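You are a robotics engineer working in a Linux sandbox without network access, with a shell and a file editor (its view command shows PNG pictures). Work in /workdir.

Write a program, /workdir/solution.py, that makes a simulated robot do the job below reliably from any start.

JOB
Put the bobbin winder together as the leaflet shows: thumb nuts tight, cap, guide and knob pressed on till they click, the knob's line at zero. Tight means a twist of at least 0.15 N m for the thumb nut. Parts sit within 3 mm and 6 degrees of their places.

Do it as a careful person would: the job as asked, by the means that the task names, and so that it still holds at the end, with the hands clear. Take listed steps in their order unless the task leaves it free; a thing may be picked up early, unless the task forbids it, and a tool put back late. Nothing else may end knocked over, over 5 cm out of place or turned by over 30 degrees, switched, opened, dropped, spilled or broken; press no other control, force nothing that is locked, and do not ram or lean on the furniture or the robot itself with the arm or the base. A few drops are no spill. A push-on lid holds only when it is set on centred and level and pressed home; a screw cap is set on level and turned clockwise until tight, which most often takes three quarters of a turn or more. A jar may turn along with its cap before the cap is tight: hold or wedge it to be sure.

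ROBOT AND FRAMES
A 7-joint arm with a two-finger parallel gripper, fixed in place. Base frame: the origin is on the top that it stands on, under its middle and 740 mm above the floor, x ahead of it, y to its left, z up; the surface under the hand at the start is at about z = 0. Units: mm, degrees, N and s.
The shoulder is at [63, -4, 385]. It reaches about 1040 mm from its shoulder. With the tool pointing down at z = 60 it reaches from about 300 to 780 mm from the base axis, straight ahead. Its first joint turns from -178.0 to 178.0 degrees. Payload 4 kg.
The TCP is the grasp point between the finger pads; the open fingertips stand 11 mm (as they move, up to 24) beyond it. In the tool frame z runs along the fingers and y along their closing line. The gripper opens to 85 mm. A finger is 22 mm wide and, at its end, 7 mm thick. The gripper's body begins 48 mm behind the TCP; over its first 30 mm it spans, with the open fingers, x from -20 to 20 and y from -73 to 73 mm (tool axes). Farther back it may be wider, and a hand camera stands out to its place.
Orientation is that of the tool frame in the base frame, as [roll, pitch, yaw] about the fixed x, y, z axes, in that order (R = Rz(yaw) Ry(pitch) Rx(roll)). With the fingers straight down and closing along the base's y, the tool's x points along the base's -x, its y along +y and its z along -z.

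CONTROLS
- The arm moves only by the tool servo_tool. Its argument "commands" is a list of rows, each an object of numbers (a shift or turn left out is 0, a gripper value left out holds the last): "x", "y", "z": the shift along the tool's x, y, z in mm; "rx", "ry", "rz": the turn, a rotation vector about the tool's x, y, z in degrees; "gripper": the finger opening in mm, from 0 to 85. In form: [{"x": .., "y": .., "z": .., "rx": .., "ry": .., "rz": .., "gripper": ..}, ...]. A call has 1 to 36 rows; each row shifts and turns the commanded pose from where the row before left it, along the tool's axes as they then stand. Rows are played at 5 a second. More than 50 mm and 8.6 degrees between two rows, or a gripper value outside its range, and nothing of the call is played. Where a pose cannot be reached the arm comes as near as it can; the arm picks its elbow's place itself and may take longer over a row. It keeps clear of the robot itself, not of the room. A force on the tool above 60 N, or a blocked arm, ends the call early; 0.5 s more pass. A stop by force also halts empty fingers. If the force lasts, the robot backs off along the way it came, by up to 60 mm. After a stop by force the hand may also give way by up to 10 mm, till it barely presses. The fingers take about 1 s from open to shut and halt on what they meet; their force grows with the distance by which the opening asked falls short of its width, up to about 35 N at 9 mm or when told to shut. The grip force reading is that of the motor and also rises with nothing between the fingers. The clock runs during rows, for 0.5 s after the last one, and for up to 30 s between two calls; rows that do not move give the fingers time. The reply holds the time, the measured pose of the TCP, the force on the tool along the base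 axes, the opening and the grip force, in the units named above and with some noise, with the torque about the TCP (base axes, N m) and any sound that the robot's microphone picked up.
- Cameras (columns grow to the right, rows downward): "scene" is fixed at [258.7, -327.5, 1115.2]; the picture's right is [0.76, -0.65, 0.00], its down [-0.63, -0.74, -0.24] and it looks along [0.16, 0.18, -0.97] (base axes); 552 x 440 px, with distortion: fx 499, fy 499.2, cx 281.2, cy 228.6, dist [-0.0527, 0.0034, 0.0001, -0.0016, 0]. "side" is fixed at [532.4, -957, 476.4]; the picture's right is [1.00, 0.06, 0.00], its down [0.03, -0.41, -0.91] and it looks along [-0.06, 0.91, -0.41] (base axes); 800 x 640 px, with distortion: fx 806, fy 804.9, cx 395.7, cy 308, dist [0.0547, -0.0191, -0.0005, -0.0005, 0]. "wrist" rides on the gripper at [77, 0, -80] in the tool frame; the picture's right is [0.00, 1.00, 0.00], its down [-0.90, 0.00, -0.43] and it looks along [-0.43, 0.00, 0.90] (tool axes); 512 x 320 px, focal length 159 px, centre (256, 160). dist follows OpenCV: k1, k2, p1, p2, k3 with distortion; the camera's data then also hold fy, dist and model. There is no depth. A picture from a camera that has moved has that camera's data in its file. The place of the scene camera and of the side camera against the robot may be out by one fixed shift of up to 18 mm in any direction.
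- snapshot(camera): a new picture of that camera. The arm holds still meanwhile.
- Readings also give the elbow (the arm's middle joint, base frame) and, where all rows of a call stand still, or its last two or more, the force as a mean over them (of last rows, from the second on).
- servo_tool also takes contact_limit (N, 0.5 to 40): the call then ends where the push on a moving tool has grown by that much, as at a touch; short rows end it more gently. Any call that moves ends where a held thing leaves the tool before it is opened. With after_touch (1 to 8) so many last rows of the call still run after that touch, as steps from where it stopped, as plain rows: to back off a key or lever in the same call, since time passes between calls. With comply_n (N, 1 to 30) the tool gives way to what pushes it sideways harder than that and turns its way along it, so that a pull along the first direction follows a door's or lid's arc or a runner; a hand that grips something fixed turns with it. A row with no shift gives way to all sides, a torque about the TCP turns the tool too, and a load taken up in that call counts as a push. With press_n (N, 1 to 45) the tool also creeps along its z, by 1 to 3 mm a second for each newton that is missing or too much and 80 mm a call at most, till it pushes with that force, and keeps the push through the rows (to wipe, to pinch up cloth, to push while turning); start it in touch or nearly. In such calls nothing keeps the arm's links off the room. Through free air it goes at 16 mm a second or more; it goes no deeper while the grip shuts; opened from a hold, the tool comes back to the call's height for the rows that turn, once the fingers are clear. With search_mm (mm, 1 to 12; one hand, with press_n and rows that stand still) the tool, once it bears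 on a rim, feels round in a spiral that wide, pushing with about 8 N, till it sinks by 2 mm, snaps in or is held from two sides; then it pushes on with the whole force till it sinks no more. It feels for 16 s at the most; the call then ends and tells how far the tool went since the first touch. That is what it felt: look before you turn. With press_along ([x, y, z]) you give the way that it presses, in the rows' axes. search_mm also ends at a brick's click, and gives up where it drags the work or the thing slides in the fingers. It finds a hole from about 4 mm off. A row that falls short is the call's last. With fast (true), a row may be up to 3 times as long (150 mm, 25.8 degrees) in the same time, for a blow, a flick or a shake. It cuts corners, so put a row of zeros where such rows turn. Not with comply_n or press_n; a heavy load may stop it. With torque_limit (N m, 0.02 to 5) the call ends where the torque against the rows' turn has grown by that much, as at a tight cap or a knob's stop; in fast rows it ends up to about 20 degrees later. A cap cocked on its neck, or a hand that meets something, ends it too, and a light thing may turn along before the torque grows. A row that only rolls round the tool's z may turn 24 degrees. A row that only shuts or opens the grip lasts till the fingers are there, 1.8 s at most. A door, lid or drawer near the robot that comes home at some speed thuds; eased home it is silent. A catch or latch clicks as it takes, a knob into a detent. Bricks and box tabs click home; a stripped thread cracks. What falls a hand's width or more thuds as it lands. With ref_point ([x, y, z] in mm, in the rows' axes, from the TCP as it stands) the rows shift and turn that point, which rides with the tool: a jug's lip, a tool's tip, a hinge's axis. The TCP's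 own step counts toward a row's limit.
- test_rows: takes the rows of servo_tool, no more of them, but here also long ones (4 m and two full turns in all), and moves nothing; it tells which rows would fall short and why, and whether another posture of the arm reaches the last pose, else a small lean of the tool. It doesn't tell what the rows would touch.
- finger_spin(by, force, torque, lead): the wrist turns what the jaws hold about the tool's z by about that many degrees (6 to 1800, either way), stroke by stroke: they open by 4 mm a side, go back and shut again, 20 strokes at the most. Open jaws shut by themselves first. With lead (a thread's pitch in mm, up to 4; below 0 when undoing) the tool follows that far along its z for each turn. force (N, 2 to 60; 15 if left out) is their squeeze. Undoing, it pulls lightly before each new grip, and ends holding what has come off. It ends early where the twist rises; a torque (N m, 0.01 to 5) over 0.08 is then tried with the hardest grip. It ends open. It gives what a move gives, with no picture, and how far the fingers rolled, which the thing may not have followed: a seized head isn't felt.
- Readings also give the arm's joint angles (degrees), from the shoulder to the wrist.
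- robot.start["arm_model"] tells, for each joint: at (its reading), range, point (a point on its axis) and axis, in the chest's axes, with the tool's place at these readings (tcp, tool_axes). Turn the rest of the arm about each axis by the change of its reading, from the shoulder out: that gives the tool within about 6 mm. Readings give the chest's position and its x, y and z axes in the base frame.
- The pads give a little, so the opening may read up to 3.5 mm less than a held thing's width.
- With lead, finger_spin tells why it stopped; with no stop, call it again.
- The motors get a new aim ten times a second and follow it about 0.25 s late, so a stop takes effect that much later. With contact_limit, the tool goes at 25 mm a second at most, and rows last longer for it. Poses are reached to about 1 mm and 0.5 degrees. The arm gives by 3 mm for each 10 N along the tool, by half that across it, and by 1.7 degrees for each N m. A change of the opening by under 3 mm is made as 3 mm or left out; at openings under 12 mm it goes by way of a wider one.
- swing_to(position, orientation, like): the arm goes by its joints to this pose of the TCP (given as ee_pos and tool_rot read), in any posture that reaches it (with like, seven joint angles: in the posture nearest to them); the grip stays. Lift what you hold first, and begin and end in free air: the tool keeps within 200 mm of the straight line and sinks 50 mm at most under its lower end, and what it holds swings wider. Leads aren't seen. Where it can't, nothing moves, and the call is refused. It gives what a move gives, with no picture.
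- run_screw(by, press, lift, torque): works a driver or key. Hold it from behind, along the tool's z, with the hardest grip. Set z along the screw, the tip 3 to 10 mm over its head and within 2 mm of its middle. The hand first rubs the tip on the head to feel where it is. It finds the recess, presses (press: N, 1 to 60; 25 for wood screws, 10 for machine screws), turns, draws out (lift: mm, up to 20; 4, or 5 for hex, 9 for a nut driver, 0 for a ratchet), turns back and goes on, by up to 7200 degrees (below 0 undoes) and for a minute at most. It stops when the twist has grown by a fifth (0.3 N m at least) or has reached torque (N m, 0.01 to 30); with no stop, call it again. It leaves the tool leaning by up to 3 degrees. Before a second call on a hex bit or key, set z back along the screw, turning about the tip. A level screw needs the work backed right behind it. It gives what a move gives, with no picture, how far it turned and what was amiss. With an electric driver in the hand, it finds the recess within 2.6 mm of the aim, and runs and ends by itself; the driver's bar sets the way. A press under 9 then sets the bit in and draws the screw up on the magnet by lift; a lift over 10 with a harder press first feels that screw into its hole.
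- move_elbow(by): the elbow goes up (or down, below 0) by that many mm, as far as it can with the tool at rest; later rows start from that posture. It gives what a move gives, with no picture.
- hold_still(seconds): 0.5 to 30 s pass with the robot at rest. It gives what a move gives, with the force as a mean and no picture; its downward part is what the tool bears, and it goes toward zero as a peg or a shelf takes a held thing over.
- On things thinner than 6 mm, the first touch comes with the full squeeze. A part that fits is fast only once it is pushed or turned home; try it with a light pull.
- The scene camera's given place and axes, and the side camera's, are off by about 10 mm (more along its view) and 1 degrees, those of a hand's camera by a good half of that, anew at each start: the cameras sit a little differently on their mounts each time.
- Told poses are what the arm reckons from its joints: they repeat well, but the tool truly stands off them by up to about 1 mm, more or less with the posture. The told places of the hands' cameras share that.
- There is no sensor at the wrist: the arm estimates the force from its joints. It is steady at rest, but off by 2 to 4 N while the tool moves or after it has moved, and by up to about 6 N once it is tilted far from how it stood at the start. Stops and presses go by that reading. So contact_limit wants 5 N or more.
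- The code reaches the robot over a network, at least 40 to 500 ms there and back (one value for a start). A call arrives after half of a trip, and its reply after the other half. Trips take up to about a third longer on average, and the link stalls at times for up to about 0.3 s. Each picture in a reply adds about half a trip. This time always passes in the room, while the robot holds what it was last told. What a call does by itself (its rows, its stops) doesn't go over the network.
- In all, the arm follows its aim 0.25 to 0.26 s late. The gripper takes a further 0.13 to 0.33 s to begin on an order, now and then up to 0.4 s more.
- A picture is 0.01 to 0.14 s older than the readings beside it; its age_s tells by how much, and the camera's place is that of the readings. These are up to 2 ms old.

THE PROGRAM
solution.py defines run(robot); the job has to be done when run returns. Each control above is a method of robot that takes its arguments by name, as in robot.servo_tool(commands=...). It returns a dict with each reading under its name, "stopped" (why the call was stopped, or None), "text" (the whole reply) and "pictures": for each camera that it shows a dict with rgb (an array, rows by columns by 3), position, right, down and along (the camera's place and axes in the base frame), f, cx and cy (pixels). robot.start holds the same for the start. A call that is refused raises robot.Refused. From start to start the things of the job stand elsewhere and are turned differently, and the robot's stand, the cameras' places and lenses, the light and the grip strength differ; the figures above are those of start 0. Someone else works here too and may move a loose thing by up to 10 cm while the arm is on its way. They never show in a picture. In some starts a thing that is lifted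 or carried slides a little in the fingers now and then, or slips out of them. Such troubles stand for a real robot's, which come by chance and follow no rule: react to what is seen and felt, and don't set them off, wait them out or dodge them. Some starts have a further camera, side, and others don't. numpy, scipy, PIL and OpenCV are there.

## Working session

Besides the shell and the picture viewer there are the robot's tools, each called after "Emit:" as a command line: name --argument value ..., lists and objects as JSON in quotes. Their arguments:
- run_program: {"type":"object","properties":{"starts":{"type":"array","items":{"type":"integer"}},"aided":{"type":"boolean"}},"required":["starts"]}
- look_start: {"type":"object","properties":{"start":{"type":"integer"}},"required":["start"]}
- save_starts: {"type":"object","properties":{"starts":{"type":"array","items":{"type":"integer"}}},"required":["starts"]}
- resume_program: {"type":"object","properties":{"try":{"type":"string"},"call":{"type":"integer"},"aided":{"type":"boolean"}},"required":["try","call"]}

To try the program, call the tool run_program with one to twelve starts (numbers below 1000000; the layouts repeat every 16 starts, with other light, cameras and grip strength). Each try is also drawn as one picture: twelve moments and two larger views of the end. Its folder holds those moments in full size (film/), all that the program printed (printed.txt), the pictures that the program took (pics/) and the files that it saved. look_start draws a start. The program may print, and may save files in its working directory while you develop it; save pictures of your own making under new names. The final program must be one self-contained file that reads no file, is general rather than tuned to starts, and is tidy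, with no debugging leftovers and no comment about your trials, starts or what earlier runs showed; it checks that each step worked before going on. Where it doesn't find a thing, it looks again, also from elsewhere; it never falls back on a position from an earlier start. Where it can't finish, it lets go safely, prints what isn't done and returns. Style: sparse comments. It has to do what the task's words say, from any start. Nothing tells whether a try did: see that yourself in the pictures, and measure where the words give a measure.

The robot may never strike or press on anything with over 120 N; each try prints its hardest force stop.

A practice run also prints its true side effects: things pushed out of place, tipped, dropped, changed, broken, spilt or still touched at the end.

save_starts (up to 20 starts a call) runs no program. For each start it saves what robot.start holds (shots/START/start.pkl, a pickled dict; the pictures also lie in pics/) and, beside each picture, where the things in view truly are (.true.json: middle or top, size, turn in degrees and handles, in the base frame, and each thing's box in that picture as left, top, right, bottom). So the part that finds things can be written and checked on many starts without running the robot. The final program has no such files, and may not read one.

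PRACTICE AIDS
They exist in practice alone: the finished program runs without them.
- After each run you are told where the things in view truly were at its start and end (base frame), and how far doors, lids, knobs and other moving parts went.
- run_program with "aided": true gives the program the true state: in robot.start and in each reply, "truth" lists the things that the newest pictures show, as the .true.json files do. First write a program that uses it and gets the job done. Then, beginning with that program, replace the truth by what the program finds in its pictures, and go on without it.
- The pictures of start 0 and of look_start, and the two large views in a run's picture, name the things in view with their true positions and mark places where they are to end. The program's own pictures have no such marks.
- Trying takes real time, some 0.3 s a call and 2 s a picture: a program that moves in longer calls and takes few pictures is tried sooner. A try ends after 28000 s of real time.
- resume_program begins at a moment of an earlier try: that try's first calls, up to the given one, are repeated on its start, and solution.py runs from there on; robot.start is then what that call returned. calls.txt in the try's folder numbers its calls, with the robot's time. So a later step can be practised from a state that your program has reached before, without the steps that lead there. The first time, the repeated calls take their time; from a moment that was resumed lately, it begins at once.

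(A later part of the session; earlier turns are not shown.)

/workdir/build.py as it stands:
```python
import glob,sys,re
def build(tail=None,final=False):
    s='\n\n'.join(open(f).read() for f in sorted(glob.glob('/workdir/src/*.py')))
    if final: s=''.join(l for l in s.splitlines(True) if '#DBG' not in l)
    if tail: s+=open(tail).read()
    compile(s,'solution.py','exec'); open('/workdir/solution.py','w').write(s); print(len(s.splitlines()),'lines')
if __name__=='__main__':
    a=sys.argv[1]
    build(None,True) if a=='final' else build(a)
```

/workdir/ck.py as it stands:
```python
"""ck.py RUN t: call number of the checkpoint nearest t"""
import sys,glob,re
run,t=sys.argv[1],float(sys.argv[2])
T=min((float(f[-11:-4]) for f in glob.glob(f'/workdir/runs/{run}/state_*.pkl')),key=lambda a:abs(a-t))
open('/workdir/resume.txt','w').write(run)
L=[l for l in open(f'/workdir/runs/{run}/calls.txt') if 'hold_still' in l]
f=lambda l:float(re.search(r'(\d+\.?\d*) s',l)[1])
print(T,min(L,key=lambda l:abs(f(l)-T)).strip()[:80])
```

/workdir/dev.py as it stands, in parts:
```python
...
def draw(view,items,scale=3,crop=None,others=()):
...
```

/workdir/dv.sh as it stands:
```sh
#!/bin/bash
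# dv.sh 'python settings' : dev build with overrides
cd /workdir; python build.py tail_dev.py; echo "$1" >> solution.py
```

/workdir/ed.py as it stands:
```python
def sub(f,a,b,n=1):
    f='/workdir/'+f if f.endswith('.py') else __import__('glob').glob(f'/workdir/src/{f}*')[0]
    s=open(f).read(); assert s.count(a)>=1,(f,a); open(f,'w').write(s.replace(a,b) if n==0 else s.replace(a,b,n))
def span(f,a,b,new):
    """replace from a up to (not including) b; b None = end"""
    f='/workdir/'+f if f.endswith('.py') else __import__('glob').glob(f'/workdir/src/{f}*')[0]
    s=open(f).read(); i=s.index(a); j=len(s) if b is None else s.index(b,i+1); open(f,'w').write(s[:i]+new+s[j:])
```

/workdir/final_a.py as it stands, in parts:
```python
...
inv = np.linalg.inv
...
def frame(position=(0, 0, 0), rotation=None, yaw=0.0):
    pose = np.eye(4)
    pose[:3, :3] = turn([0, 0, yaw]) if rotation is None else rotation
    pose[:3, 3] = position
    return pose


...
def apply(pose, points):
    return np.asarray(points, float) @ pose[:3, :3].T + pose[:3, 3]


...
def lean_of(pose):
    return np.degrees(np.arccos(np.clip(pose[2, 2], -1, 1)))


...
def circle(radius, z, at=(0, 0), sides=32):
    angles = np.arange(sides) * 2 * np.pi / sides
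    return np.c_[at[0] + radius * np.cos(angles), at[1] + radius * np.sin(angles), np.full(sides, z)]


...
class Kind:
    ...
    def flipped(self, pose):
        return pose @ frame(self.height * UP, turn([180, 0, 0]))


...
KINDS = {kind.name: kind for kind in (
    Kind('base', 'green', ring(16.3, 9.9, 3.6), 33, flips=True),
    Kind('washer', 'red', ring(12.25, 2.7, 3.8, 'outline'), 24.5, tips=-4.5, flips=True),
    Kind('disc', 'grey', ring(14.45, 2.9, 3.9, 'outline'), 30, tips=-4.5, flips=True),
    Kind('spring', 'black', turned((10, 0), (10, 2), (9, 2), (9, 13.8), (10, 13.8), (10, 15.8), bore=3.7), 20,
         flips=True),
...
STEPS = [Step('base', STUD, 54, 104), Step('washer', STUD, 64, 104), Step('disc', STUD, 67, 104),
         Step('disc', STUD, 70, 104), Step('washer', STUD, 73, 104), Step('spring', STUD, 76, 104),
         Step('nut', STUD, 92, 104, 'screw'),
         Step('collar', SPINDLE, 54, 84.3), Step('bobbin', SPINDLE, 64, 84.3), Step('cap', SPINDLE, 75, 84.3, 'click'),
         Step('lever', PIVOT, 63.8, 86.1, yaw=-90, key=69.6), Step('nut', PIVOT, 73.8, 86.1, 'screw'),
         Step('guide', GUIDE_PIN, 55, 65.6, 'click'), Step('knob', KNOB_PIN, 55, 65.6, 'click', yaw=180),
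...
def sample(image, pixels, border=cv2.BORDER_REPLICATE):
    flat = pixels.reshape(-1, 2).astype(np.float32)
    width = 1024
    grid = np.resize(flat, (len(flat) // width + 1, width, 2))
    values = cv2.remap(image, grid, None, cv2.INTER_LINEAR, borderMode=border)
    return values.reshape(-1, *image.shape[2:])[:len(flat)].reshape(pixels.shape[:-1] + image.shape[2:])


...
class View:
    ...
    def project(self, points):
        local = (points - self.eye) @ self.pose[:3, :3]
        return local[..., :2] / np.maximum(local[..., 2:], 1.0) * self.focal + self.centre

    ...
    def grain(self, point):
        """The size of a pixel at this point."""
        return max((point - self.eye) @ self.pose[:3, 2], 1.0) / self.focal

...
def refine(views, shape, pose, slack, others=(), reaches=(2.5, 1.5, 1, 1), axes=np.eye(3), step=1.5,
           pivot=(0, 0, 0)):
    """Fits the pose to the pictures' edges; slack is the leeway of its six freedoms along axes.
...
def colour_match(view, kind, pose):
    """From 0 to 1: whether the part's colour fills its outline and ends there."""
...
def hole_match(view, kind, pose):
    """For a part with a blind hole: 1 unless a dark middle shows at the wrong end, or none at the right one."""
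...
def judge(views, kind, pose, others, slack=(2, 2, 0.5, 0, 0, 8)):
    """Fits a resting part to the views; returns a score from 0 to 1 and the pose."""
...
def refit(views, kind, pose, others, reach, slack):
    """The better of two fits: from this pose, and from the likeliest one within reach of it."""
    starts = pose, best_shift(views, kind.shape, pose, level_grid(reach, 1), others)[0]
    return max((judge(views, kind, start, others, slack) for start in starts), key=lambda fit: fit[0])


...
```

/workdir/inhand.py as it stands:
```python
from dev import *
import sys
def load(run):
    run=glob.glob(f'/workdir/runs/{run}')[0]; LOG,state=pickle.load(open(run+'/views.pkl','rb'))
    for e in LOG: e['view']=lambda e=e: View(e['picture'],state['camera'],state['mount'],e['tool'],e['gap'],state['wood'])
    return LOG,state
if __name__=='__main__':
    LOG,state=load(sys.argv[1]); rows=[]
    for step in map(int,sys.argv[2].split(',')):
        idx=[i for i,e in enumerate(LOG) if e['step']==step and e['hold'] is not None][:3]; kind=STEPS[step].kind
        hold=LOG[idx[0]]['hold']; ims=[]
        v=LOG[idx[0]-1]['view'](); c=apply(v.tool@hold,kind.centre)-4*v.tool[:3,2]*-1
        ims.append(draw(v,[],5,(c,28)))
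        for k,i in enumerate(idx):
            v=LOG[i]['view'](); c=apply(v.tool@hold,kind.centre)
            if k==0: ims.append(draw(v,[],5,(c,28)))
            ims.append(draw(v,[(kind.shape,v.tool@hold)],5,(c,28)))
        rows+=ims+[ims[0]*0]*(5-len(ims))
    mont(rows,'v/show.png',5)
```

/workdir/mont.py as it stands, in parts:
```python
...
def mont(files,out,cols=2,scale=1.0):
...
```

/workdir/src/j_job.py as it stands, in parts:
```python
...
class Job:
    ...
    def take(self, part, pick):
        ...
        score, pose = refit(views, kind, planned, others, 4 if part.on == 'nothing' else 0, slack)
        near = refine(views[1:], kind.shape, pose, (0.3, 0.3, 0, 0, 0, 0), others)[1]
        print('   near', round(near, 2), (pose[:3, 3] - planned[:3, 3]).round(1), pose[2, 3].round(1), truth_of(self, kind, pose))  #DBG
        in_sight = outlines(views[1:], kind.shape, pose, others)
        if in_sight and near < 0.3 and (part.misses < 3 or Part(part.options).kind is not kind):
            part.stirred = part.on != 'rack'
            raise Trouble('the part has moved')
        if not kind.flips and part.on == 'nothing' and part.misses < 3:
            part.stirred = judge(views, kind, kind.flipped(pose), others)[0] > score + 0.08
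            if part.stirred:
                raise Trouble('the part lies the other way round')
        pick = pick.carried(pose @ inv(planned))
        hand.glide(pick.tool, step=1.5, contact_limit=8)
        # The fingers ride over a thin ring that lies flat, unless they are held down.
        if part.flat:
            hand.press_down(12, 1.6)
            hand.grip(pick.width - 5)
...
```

View /workdir/v/show.png

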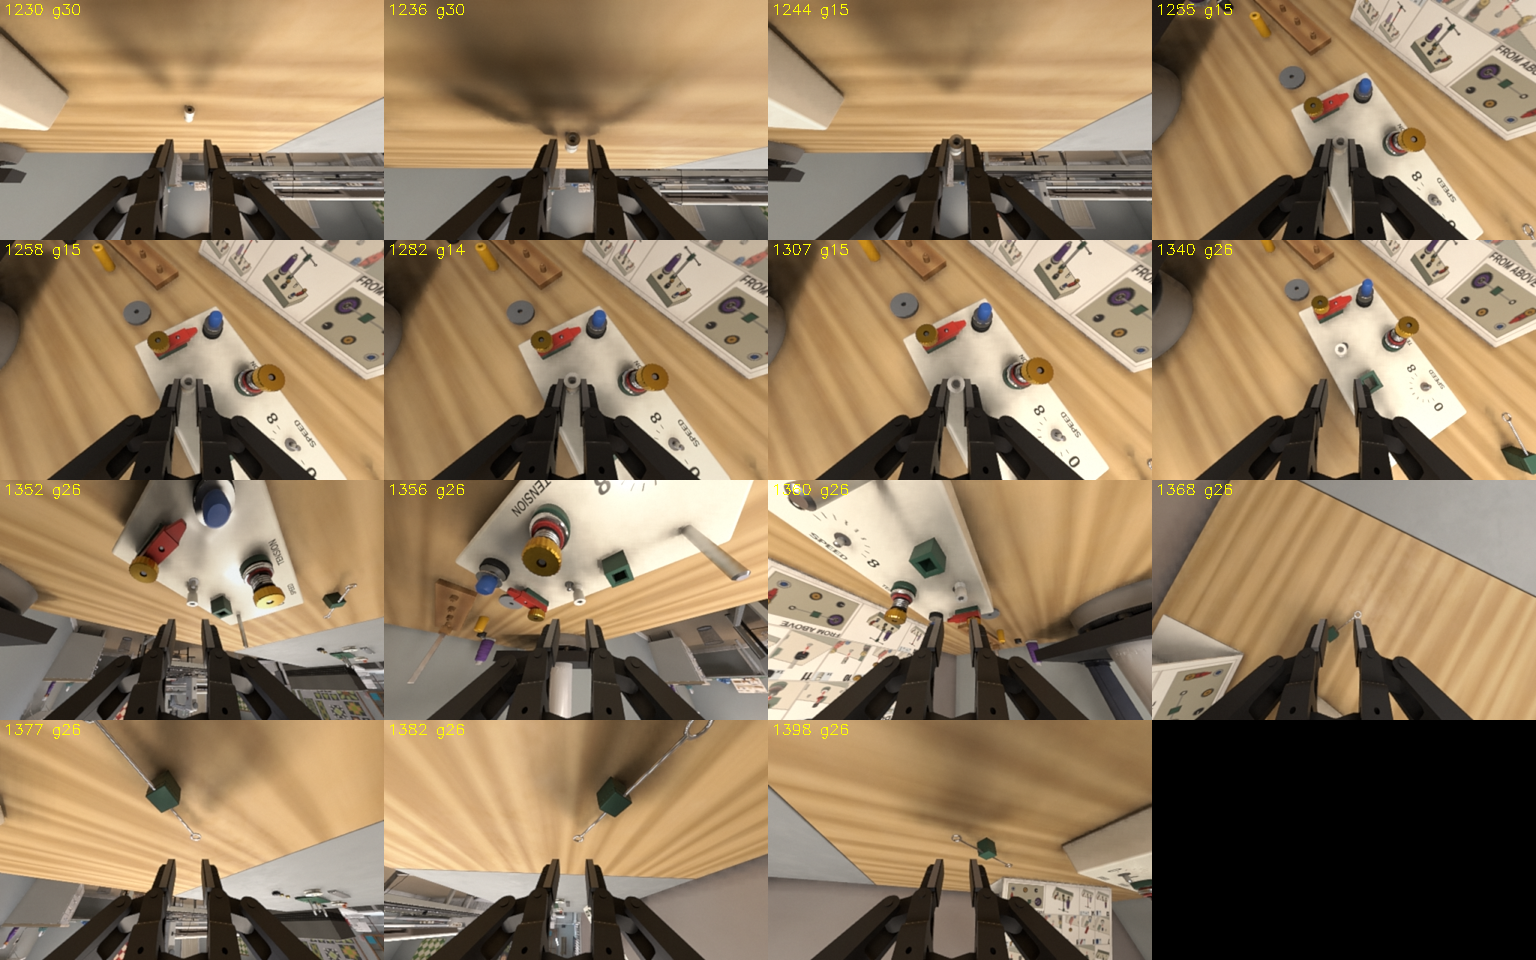

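```bash
cd /workdir && cat > t58.py <<'E'
from inhand import *
LOG,state=load('050_start197'); kind=KINDS['guide']; ims=[]
E=[e for e in LOG if 1225<e['time']<1260]
held=[e for e in E if e['hold'] is not None][0]; i=[k for k,e in enumerate(LOG) if e is held][0]
v=LOG[i-1]['view'](); pose=v.tool@frame([0,0,4])@held['hold']
V=[LOG[i-2]['view'](),v]
for name,p in (('as is',pose),('flipped',kind.flipped(pose))):
  for how in ('refit','judge'):
    s,q=refit(V,kind,p,[],4,(2,2,.6,0,0,4)) if how=='refit' else judge(V,kind,p,[])
    print(name,how,round(s,2),apply(q,kind.shape.middle),q[:3,2],[(round(colour_match(w,kind,q),2),hole_match(w,kind,q),round(w.grain(q[:3,3]),2),round(refine([w],kind.shape,q,(.3,.3,0,0,0,0))[1],2)) for w in V])
    for w in V:
        eye=apply(inv(q),w.eye); end=np.clip(eye[2],0,kind.height)
        a,b=[sample(w.light,w.project(apply(q,circle(r,end)))).round() for r in (1,.35*kind.width)]
        print('   end',end,a.min(),np.median(b))
        ims.append(draw(w,[(kind.shape,q)],8,(apply(pose,kind.shape.middle),18)))
c=apply(pose,kind.shape.middle)
ims+=[draw(w,[],8,(c,18)) for w in V]
for e in [e for e in E if e['hold'] is not None][:2]:
    w=e['view'](); ims.append(draw(w,[],8,(apply(w.tool@e['hold'],kind.centre),18)))
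mont(ims,'v/show.png',4)
E
OMP_NUM_THREADS=1 timeout 300 python t58.py | sed 's/np.float64//g'
```

```text
as is refit 0.36 [ 582.24 -343.52    6.96] [ 0.74  0.67 -0.  ] [((0.8), 1.0, (1.23), (0.48)), ((0.72), 1.0, (0.86), (0.46))]
   end 27.2 56.0 89.5
   end 27.2 37.0 66.0
as is judge 0.36 [ 582.83 -342.98    7.16] [ 0.74  0.67 -0.  ] [((0.78), 1.0, (1.23), (0.48)), ((0.71), 1.0, (0.86), (0.46))]
   end 27.2 61.0 90.0
   end 27.2 37.0 66.5
flipped refit 0.64 [ 578.25 -346.02    7.28] [-0.78 -0.62  0.  ] [((0.76), 1.0, (1.11), (0.61)), ((0.37), 1.0, (0.74), (0.65))]
   end 0.0 16.0 92.0
   end 0.0 21.0 60.0
flipped judge 0.19 [ 583.37 -342.48    7.02] [-0.74 -0.67  0.  ] [((0.38), 0.6, (1.08), (0.41)), ((0.23), 0.6, (0.7), (0.49))]
   end 0.0 67.0 91.5
   end 0.0 37.0 67.0
```

View /workdir/v/show.png

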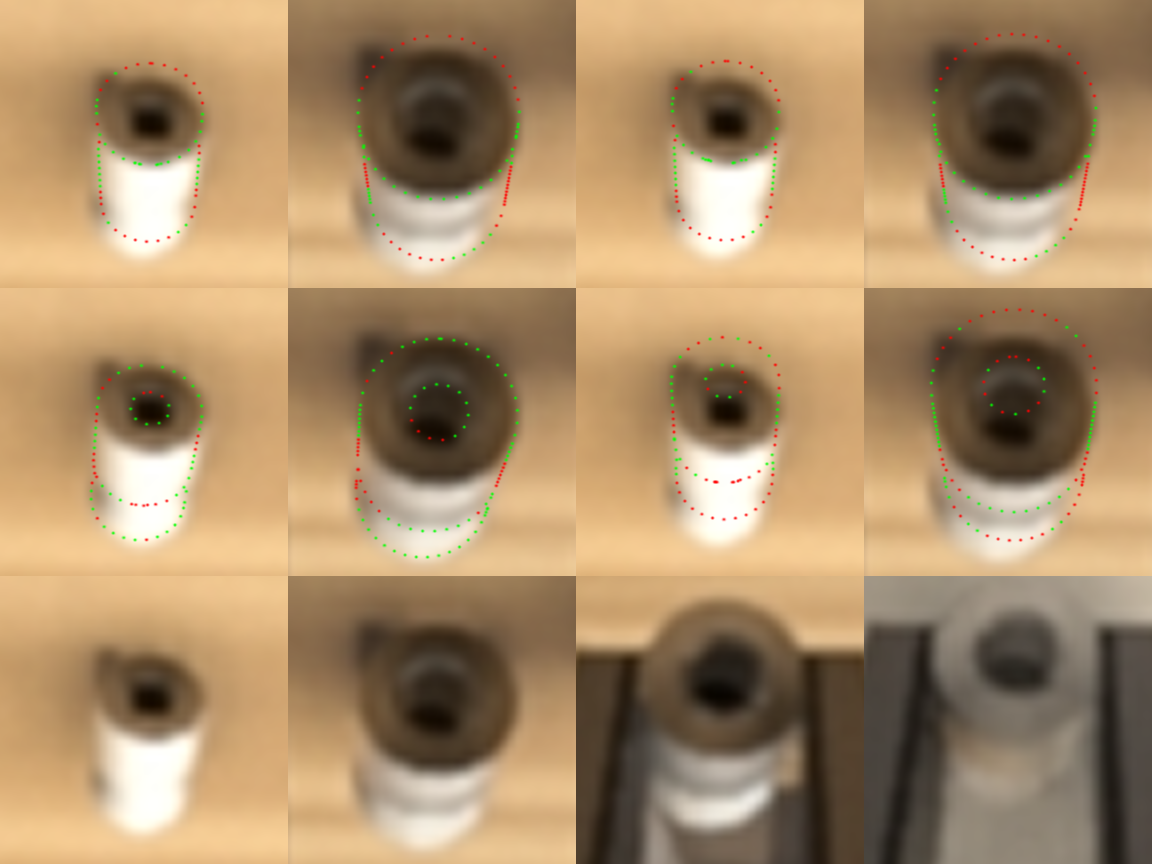

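```bash
cd /workdir && cat > t59.py <<'E'
from inhand import *
import collections
R=collections.defaultdict(list)
for run in sorted(glob.glob('/workdir/runs/'+sys.argv[1])):
    name=run.split('/')[-1]
    try: LOG,state=load(name)
    except Exception: continue
    for i,e in enumerate(LOG):
        if e['hold'] is None or LOG[i-1]['hold'] is not None or e['step']>18: continue
        kind=STEPS[e['step']].kind
        if kind.flips: continue
        v=LOG[i-1]['view'](); pose=v.tool@frame([0,0,4])@e['hold']
        low=apply(pose,kind.shape.corners)[:,2].min()
        if low>5: continue
        V=[LOG[i-2]['view'](),v]; slack=(2,2,.6,0,0,4)
        s,q=refit(V,kind,pose,[],2,slack)
        a=judge(V,kind,kind.flipped(q),[])[0]; b=refit(V,kind,kind.flipped(q),[],6,slack)[0]
        w=e['view'](); hm=hole_match(w,kind,w.tool@e['hold'])
        R[kind.name].append((s,a,b,hm))
        if b>s-0.02 or hm<1: print(name,e['time'],kind.name,'lean',round(lean_of(q)),'asis',round(s,2),'judge',round(a,2),'refit',round(b,2),'in hand',hm,flush=True)
for k,v in R.items():
    v=np.array(v); print(k,len(v),'margin old',np.percentile(v[:,0]-v[:,1],[0,5,50]),'new',np.percentile(v[:,0]-v[:,2],[0,5,50]))
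E
(OMP_NUM_THREADS=1 timeout 560 python t59.py '04[1-2]_*' > /tmp/a.txt &  OMP_NUM_THREADS=1 timeout 560 python t59.py '0[45][06]_*' > /tmp/b.txt; wait); cat /tmp/a.txt /tmp/b.txt
```

```text
041_start137 1142.5 guide lean 91 asis 0.26 judge 0.51 refit 0.51 in hand 0.6
041_start138 916.1 cap lean 0 asis 0.9 judge 0.4 refit 0.4 in hand 0.6
041_start139 928.4 cap lean 1 asis 0.79 judge 0.36 refit 0.37 in hand 0.6
042_start145 814.5 cap lean 0 asis 0.85 judge 0.39 refit 0.4 in hand 0.6
042_start147 884.6 cap lean 0 asis 0.8 judge 0.38 refit 0.38 in hand 0.6
042_start147 1327.0 knob lean 0 asis 0.79 judge 0.39 refit 0.39 in hand 0.6
nut 43 margin old [0.22 0.24 0.45] new [0.12 0.22 0.36]
cap 20 margin old [0.41 0.41 0.46] new [0.4  0.42 0.45]
guide 30 margin old [-0.25  0.06  0.3 ] new [-0.25  0.05  0.3 ]
knob 24 margin old [0.21 0.29 0.39] new [0.22 0.29 0.39]
holder 21 margin old [0.24 0.29 0.41] new [0.17 0.23 0.36]
cone 20 margin old [0.46 0.47 0.54] new [0.34 0.38 0.45]
bar 28 margin old [0.02 0.04 0.12] new [0.02 0.04 0.12]
040_start126 1414.7 knob lean 0 asis 0.03 judge 0.02 refit 0.02 in hand 1.0
046_start152 780.3 cap lean 0 asis 0.83 judge 0.38 refit 0.4 in hand 0.6
046_start154 833.7 cap lean 0 asis 0.85 judge 0.37 refit 0.37 in hand 0.6
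046_start155 910.1 cap lean 0 asis 0.83 judge 0.38 refit 0.39 in hand 0.6
046_start156 742.6 cap lean 0 asis 0.82 judge 0.37 refit 0.37 in hand 0.6
046_start161 1195.2 guide lean 90 asis 0.3 judge 0.49 refit 0.5 in hand 0.6
050_start176 921.9 cap lean 1 asis 0.83 judge 0.38 refit 0.38 in hand 0.6
050_start177 841.9 cap lean 0 asis 0.73 judge 0.34 refit 0.34 in hand 0.6
050_start178 771.2 cap lean 0 asis 0.83 judge 0.37 refit 0.37 in hand 0.6
050_start178 1222.1 knob lean 0 asis 0.74 judge 0.38 refit 0.38 in hand 0.6
050_start179 809.8 cap lean 0 asis 0.8 judge 0.36 refit 0.37 in hand 0.6
050_start181 792.3 cap lean 0 asis 0.83 judge 0.32 refit 0.39 in hand 0.6
050_start197 871.2 cap lean 1 asis 0.8 judge 0.36 refit 0.37 in hand 0.6
050_start197 1244.0 guide lean 90 asis 0.36 judge 0.2 refit 0.62 in hand 0.6
050_start213 842.1 cap lean 0 asis 0.79 judge 0.38 refit 0.39 in hand 0.6
knob 33 margin old [0.02 0.22 0.36] new [0.01 0.22 0.36]
holder 25 margin old [0.24 0.3  0.39] new [0.22 0.24 0.34]
cone 25 margin old [0.42 0.45 0.54] new [0.33 0.37 0.43]
bar 27 margin old [0.03 0.04 0.12] new [0.04 0.04 0.12]
nut 48 margin old [0.21 0.28 0.48] new [0.21 0.23 0.35]
cap 28 margin old [0.13 0.22 0.44] new [0.12 0.21 0.44]
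guide 37 margin old [-0.19  0.12  0.3 ] new [-0.26 -0.01  0.31]
```

```bash
cd /workdir && python - <<'E'
from ed import *
sub('j',"part.stirred = judge(views, kind, kind.flipped(pose), others)[0] > score + 0.08","part.stirred = refit(views, kind, kind.flipped(pose), others, 6, slack)[0] > score + 0.08")
E
python ck.py 050_start197 1218; ./dv.sh 'STEPS_CUT=13
_done=Bench.tick_off
def tick_off(self):
    r=_done(self)
    if r and len(STEPS)-len(self.steps)>=STEPS_CUT: self.steps=[]
    return r
Bench.tick_off=tick_off'; grep -v "track\|tick\|near " runs/050_start190/log.txt | cut -c1-130 | awk '/^[a-z]+ t /{print $1,$3,$4,$NF}' | tr '\n' ';'
```

```text
1220.1 499 1220.1 s hold_still
2534 lines
base 271.8 nothing 0.6;washer 333.3 rack 0.2;disc 387.9 rack 0.2;disc 439.1 rack 0.4;washer 491.3 rack 0.2;spring 543.6 nothing 0.8;nut 609.9 nothing 0.0;nut 681.9 pin 0.0;collar 893.7 nothing 0.4;bobbin 951.0 nothing 0.0;cap 1008.9 nothing 0.1;lever 1069.4 nothing 0.6;nut 1132.6 nothing 0.6;nut 1199.5 pin 0.2;guide 1419.3 nothing 1.0;knob 1480.0 nothing 0.5;pad 1567.2 nothing 0.1;holder 1649.5 nothing 0.4;cone 1707.6 nothing 0.0;mast 1769.6 rack 0.0;bar 1844.3 nothing 1.5;
```

Emit:
resume_program --try "050_start197" --call 499

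```text
start 197: the program ran to its end; ended at 1379 s after 87 calls; force stops 0; side effects: none; picture: runs/051_start197/film.png
truly, at the start (base frame, mm): winder housing middle [486.0, -62.0, 58.0], turned 124.0 degrees; tension base middle [426.0, 157.0, 5.0], turned 66.0 degrees; felt washer middle [269.0, 282.0, 26.0], turned -44.0 degrees; tension disc middle [226.0, 323.0, 26.0], turned -44.0 degrees; tension disc middle [313.0, 241.0, 26.0], turned -44.0 degrees; felt washer middle [356.0, 199.0, 26.0], turned -44.0 degrees; tension spring middle [383.0, 279.0, 8.0], turned 18.0 degrees; stop lever middle [509.0, -380.0, 5.0], turned 86.0 degrees; drive collar middle [599.0, 20.0, 5.0], turned -77.0 degrees; empty bobbin middle [374.0, -335.0, 6.0], turned -115.0 degrees; felt pad middle [323.0, 97.0, 5.0], turned 55.0 degrees; cone holder middle [232.0, 219.0, 21.0], turned -173.0 degrees; quilting thread cone middle [25.0, 325.0, 50.0], turned 19.0 degrees; square mast middle [189.0, 358.0, 89.0], turned -44.0 degrees; eyelet bar middle [727.0, -199.0, 14.0], turned 109.0 degrees; thumb nut middle [178.0, 74.0, 7.0], turned -49.0 degrees
truly, at the end (base frame, mm): winder housing middle [486.0, -62.0, 58.0], turned 124.0 degrees; tension base middle [512.0, -36.0, 59.0], turned 25.0 degrees; felt washer middle [511.0, -35.0, 74.0], turned -67.0 degrees; tension disc middle [511.0, -36.0, 71.0], turned -57.0 degrees; tension disc middle [511.0, -35.0, 68.0], turned -101.0 degrees; felt washer middle [511.0, -35.0, 65.0], turned -72.0 degrees; tension spring middle [511.0, -35.0, 84.0], turned 111.0 degrees; stop lever middle [417.0, 12.0, 69.0], turned 33.0 degrees; drive collar middle [466.0, 37.0, 59.0], turned -59.0 degrees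; empty bobbin middle [465.0, 37.0, 70.0], turned -53.0 degrees; felt pad middle [323.0, 97.0, 5.0], turned 55.0 degrees; cone holder middle [232.0, 219.0, 21.0], turned -173.0 degrees; quilting thread cone middle [25.0, 325.0, 50.0], turned 19.0 degrees; square mast middle [189.0, 358.0, 89.0], turned -44.0 degrees; eyelet bar middle [727.0, -199.0, 14.0], turned 109.0 degrees; thumb nut middle [400.0, 1.0, 81.0], turned -94.0 degrees
resume /workdir/runs/050_start197/state_01220.1.pkl 1220.1
left 0 cpu 9
```

```bash
cd /workdir && grep -v "track" runs/051_start197/log.txt | cut -c1-170
```

```text
guide t 1221.4 nothing [ 575. -352.    7.] lean 90.0 tilt -35.0 cost 0.5 
   review {'spring': 0.16, 'collar': 0.24, 'bobbin': 0.28, 'guide': 0.46, 'knob': 0.18, 'pad': 0.09} [ 578.7 -347.8    7.2]
   near 0.43 [-0.9  0.2 -0.3] 6.9 
   TROUBLE 1237.6 the part lies the other way round
   settled 0.7 (array([ 583., -343.,    7.]), np.float64(90.0))  3
guide t 1256.2 nothing [ 583. -343.    7.] lean 90.0 tilt 0.0 cost 0.0 stage
   review {'spring': 0.21, 'collar': 0.1, 'bobbin': 0.28, 'guide': 0.72, 'knob': 0.32, 'pad': 0.12} [ 583.5 -342.8    7.1]
   near 0.78 [-0.1 -0.1  0. ] 7.1 
   measure 0.75 [ 0.2 -0.2  0.2  0.1] | 0.89 [ 0.  -0.3  0.4  2.8]  
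   measure 0.87 [ 0.1 -0.2  0.1 -0. ] | 0.87 [-0.  -0.2  0.3 -0. ]  
   settled 0.64 (array([ 388., -330.,    7.]), np.float64(90.0))  3
guide t 1316.0 nothing [ 388. -330.    7.] lean 90.0 tilt -35.0 cost 0.2 
   review {'guide': 0.71} [ 388.5 -330.7    7.3]
   near 0.61 [ 0.4 -0.5  0.1] 7.4 
   measure 0.61 [ 0.4 -0.1  0.3 -0. ] | 0.66 [ 0.4 -0.1  0.6  0.6]  
   measure 0.5 [ 0.3 -0.1  0.2 -0. ] | 0.73 [ 2.2 -0.1  1.8 14.3]  
   measure 0.53 [ 0.2 -0.1  0.1 -0.1] | 0.63 [ 0.  -0.2  0.  -1.4]  
   enter 0.0  -6.1 off [-0.3 -0.2] F [-0.4, -2.1, 0.2]
   press 20 True 55.1
   on pin 0.58 [ 0.  -0.2  1.5] | 0.55 [-0.   0.1  2.2] 6.0 True 
   tick [ 0.  -0.2  1.5] 0.5
   tick [ 0.  -0.2  1.5] 0.5
```

```bash
cd /workdir && ./dv.sh 'pass'
```

```text
2534 lines
```

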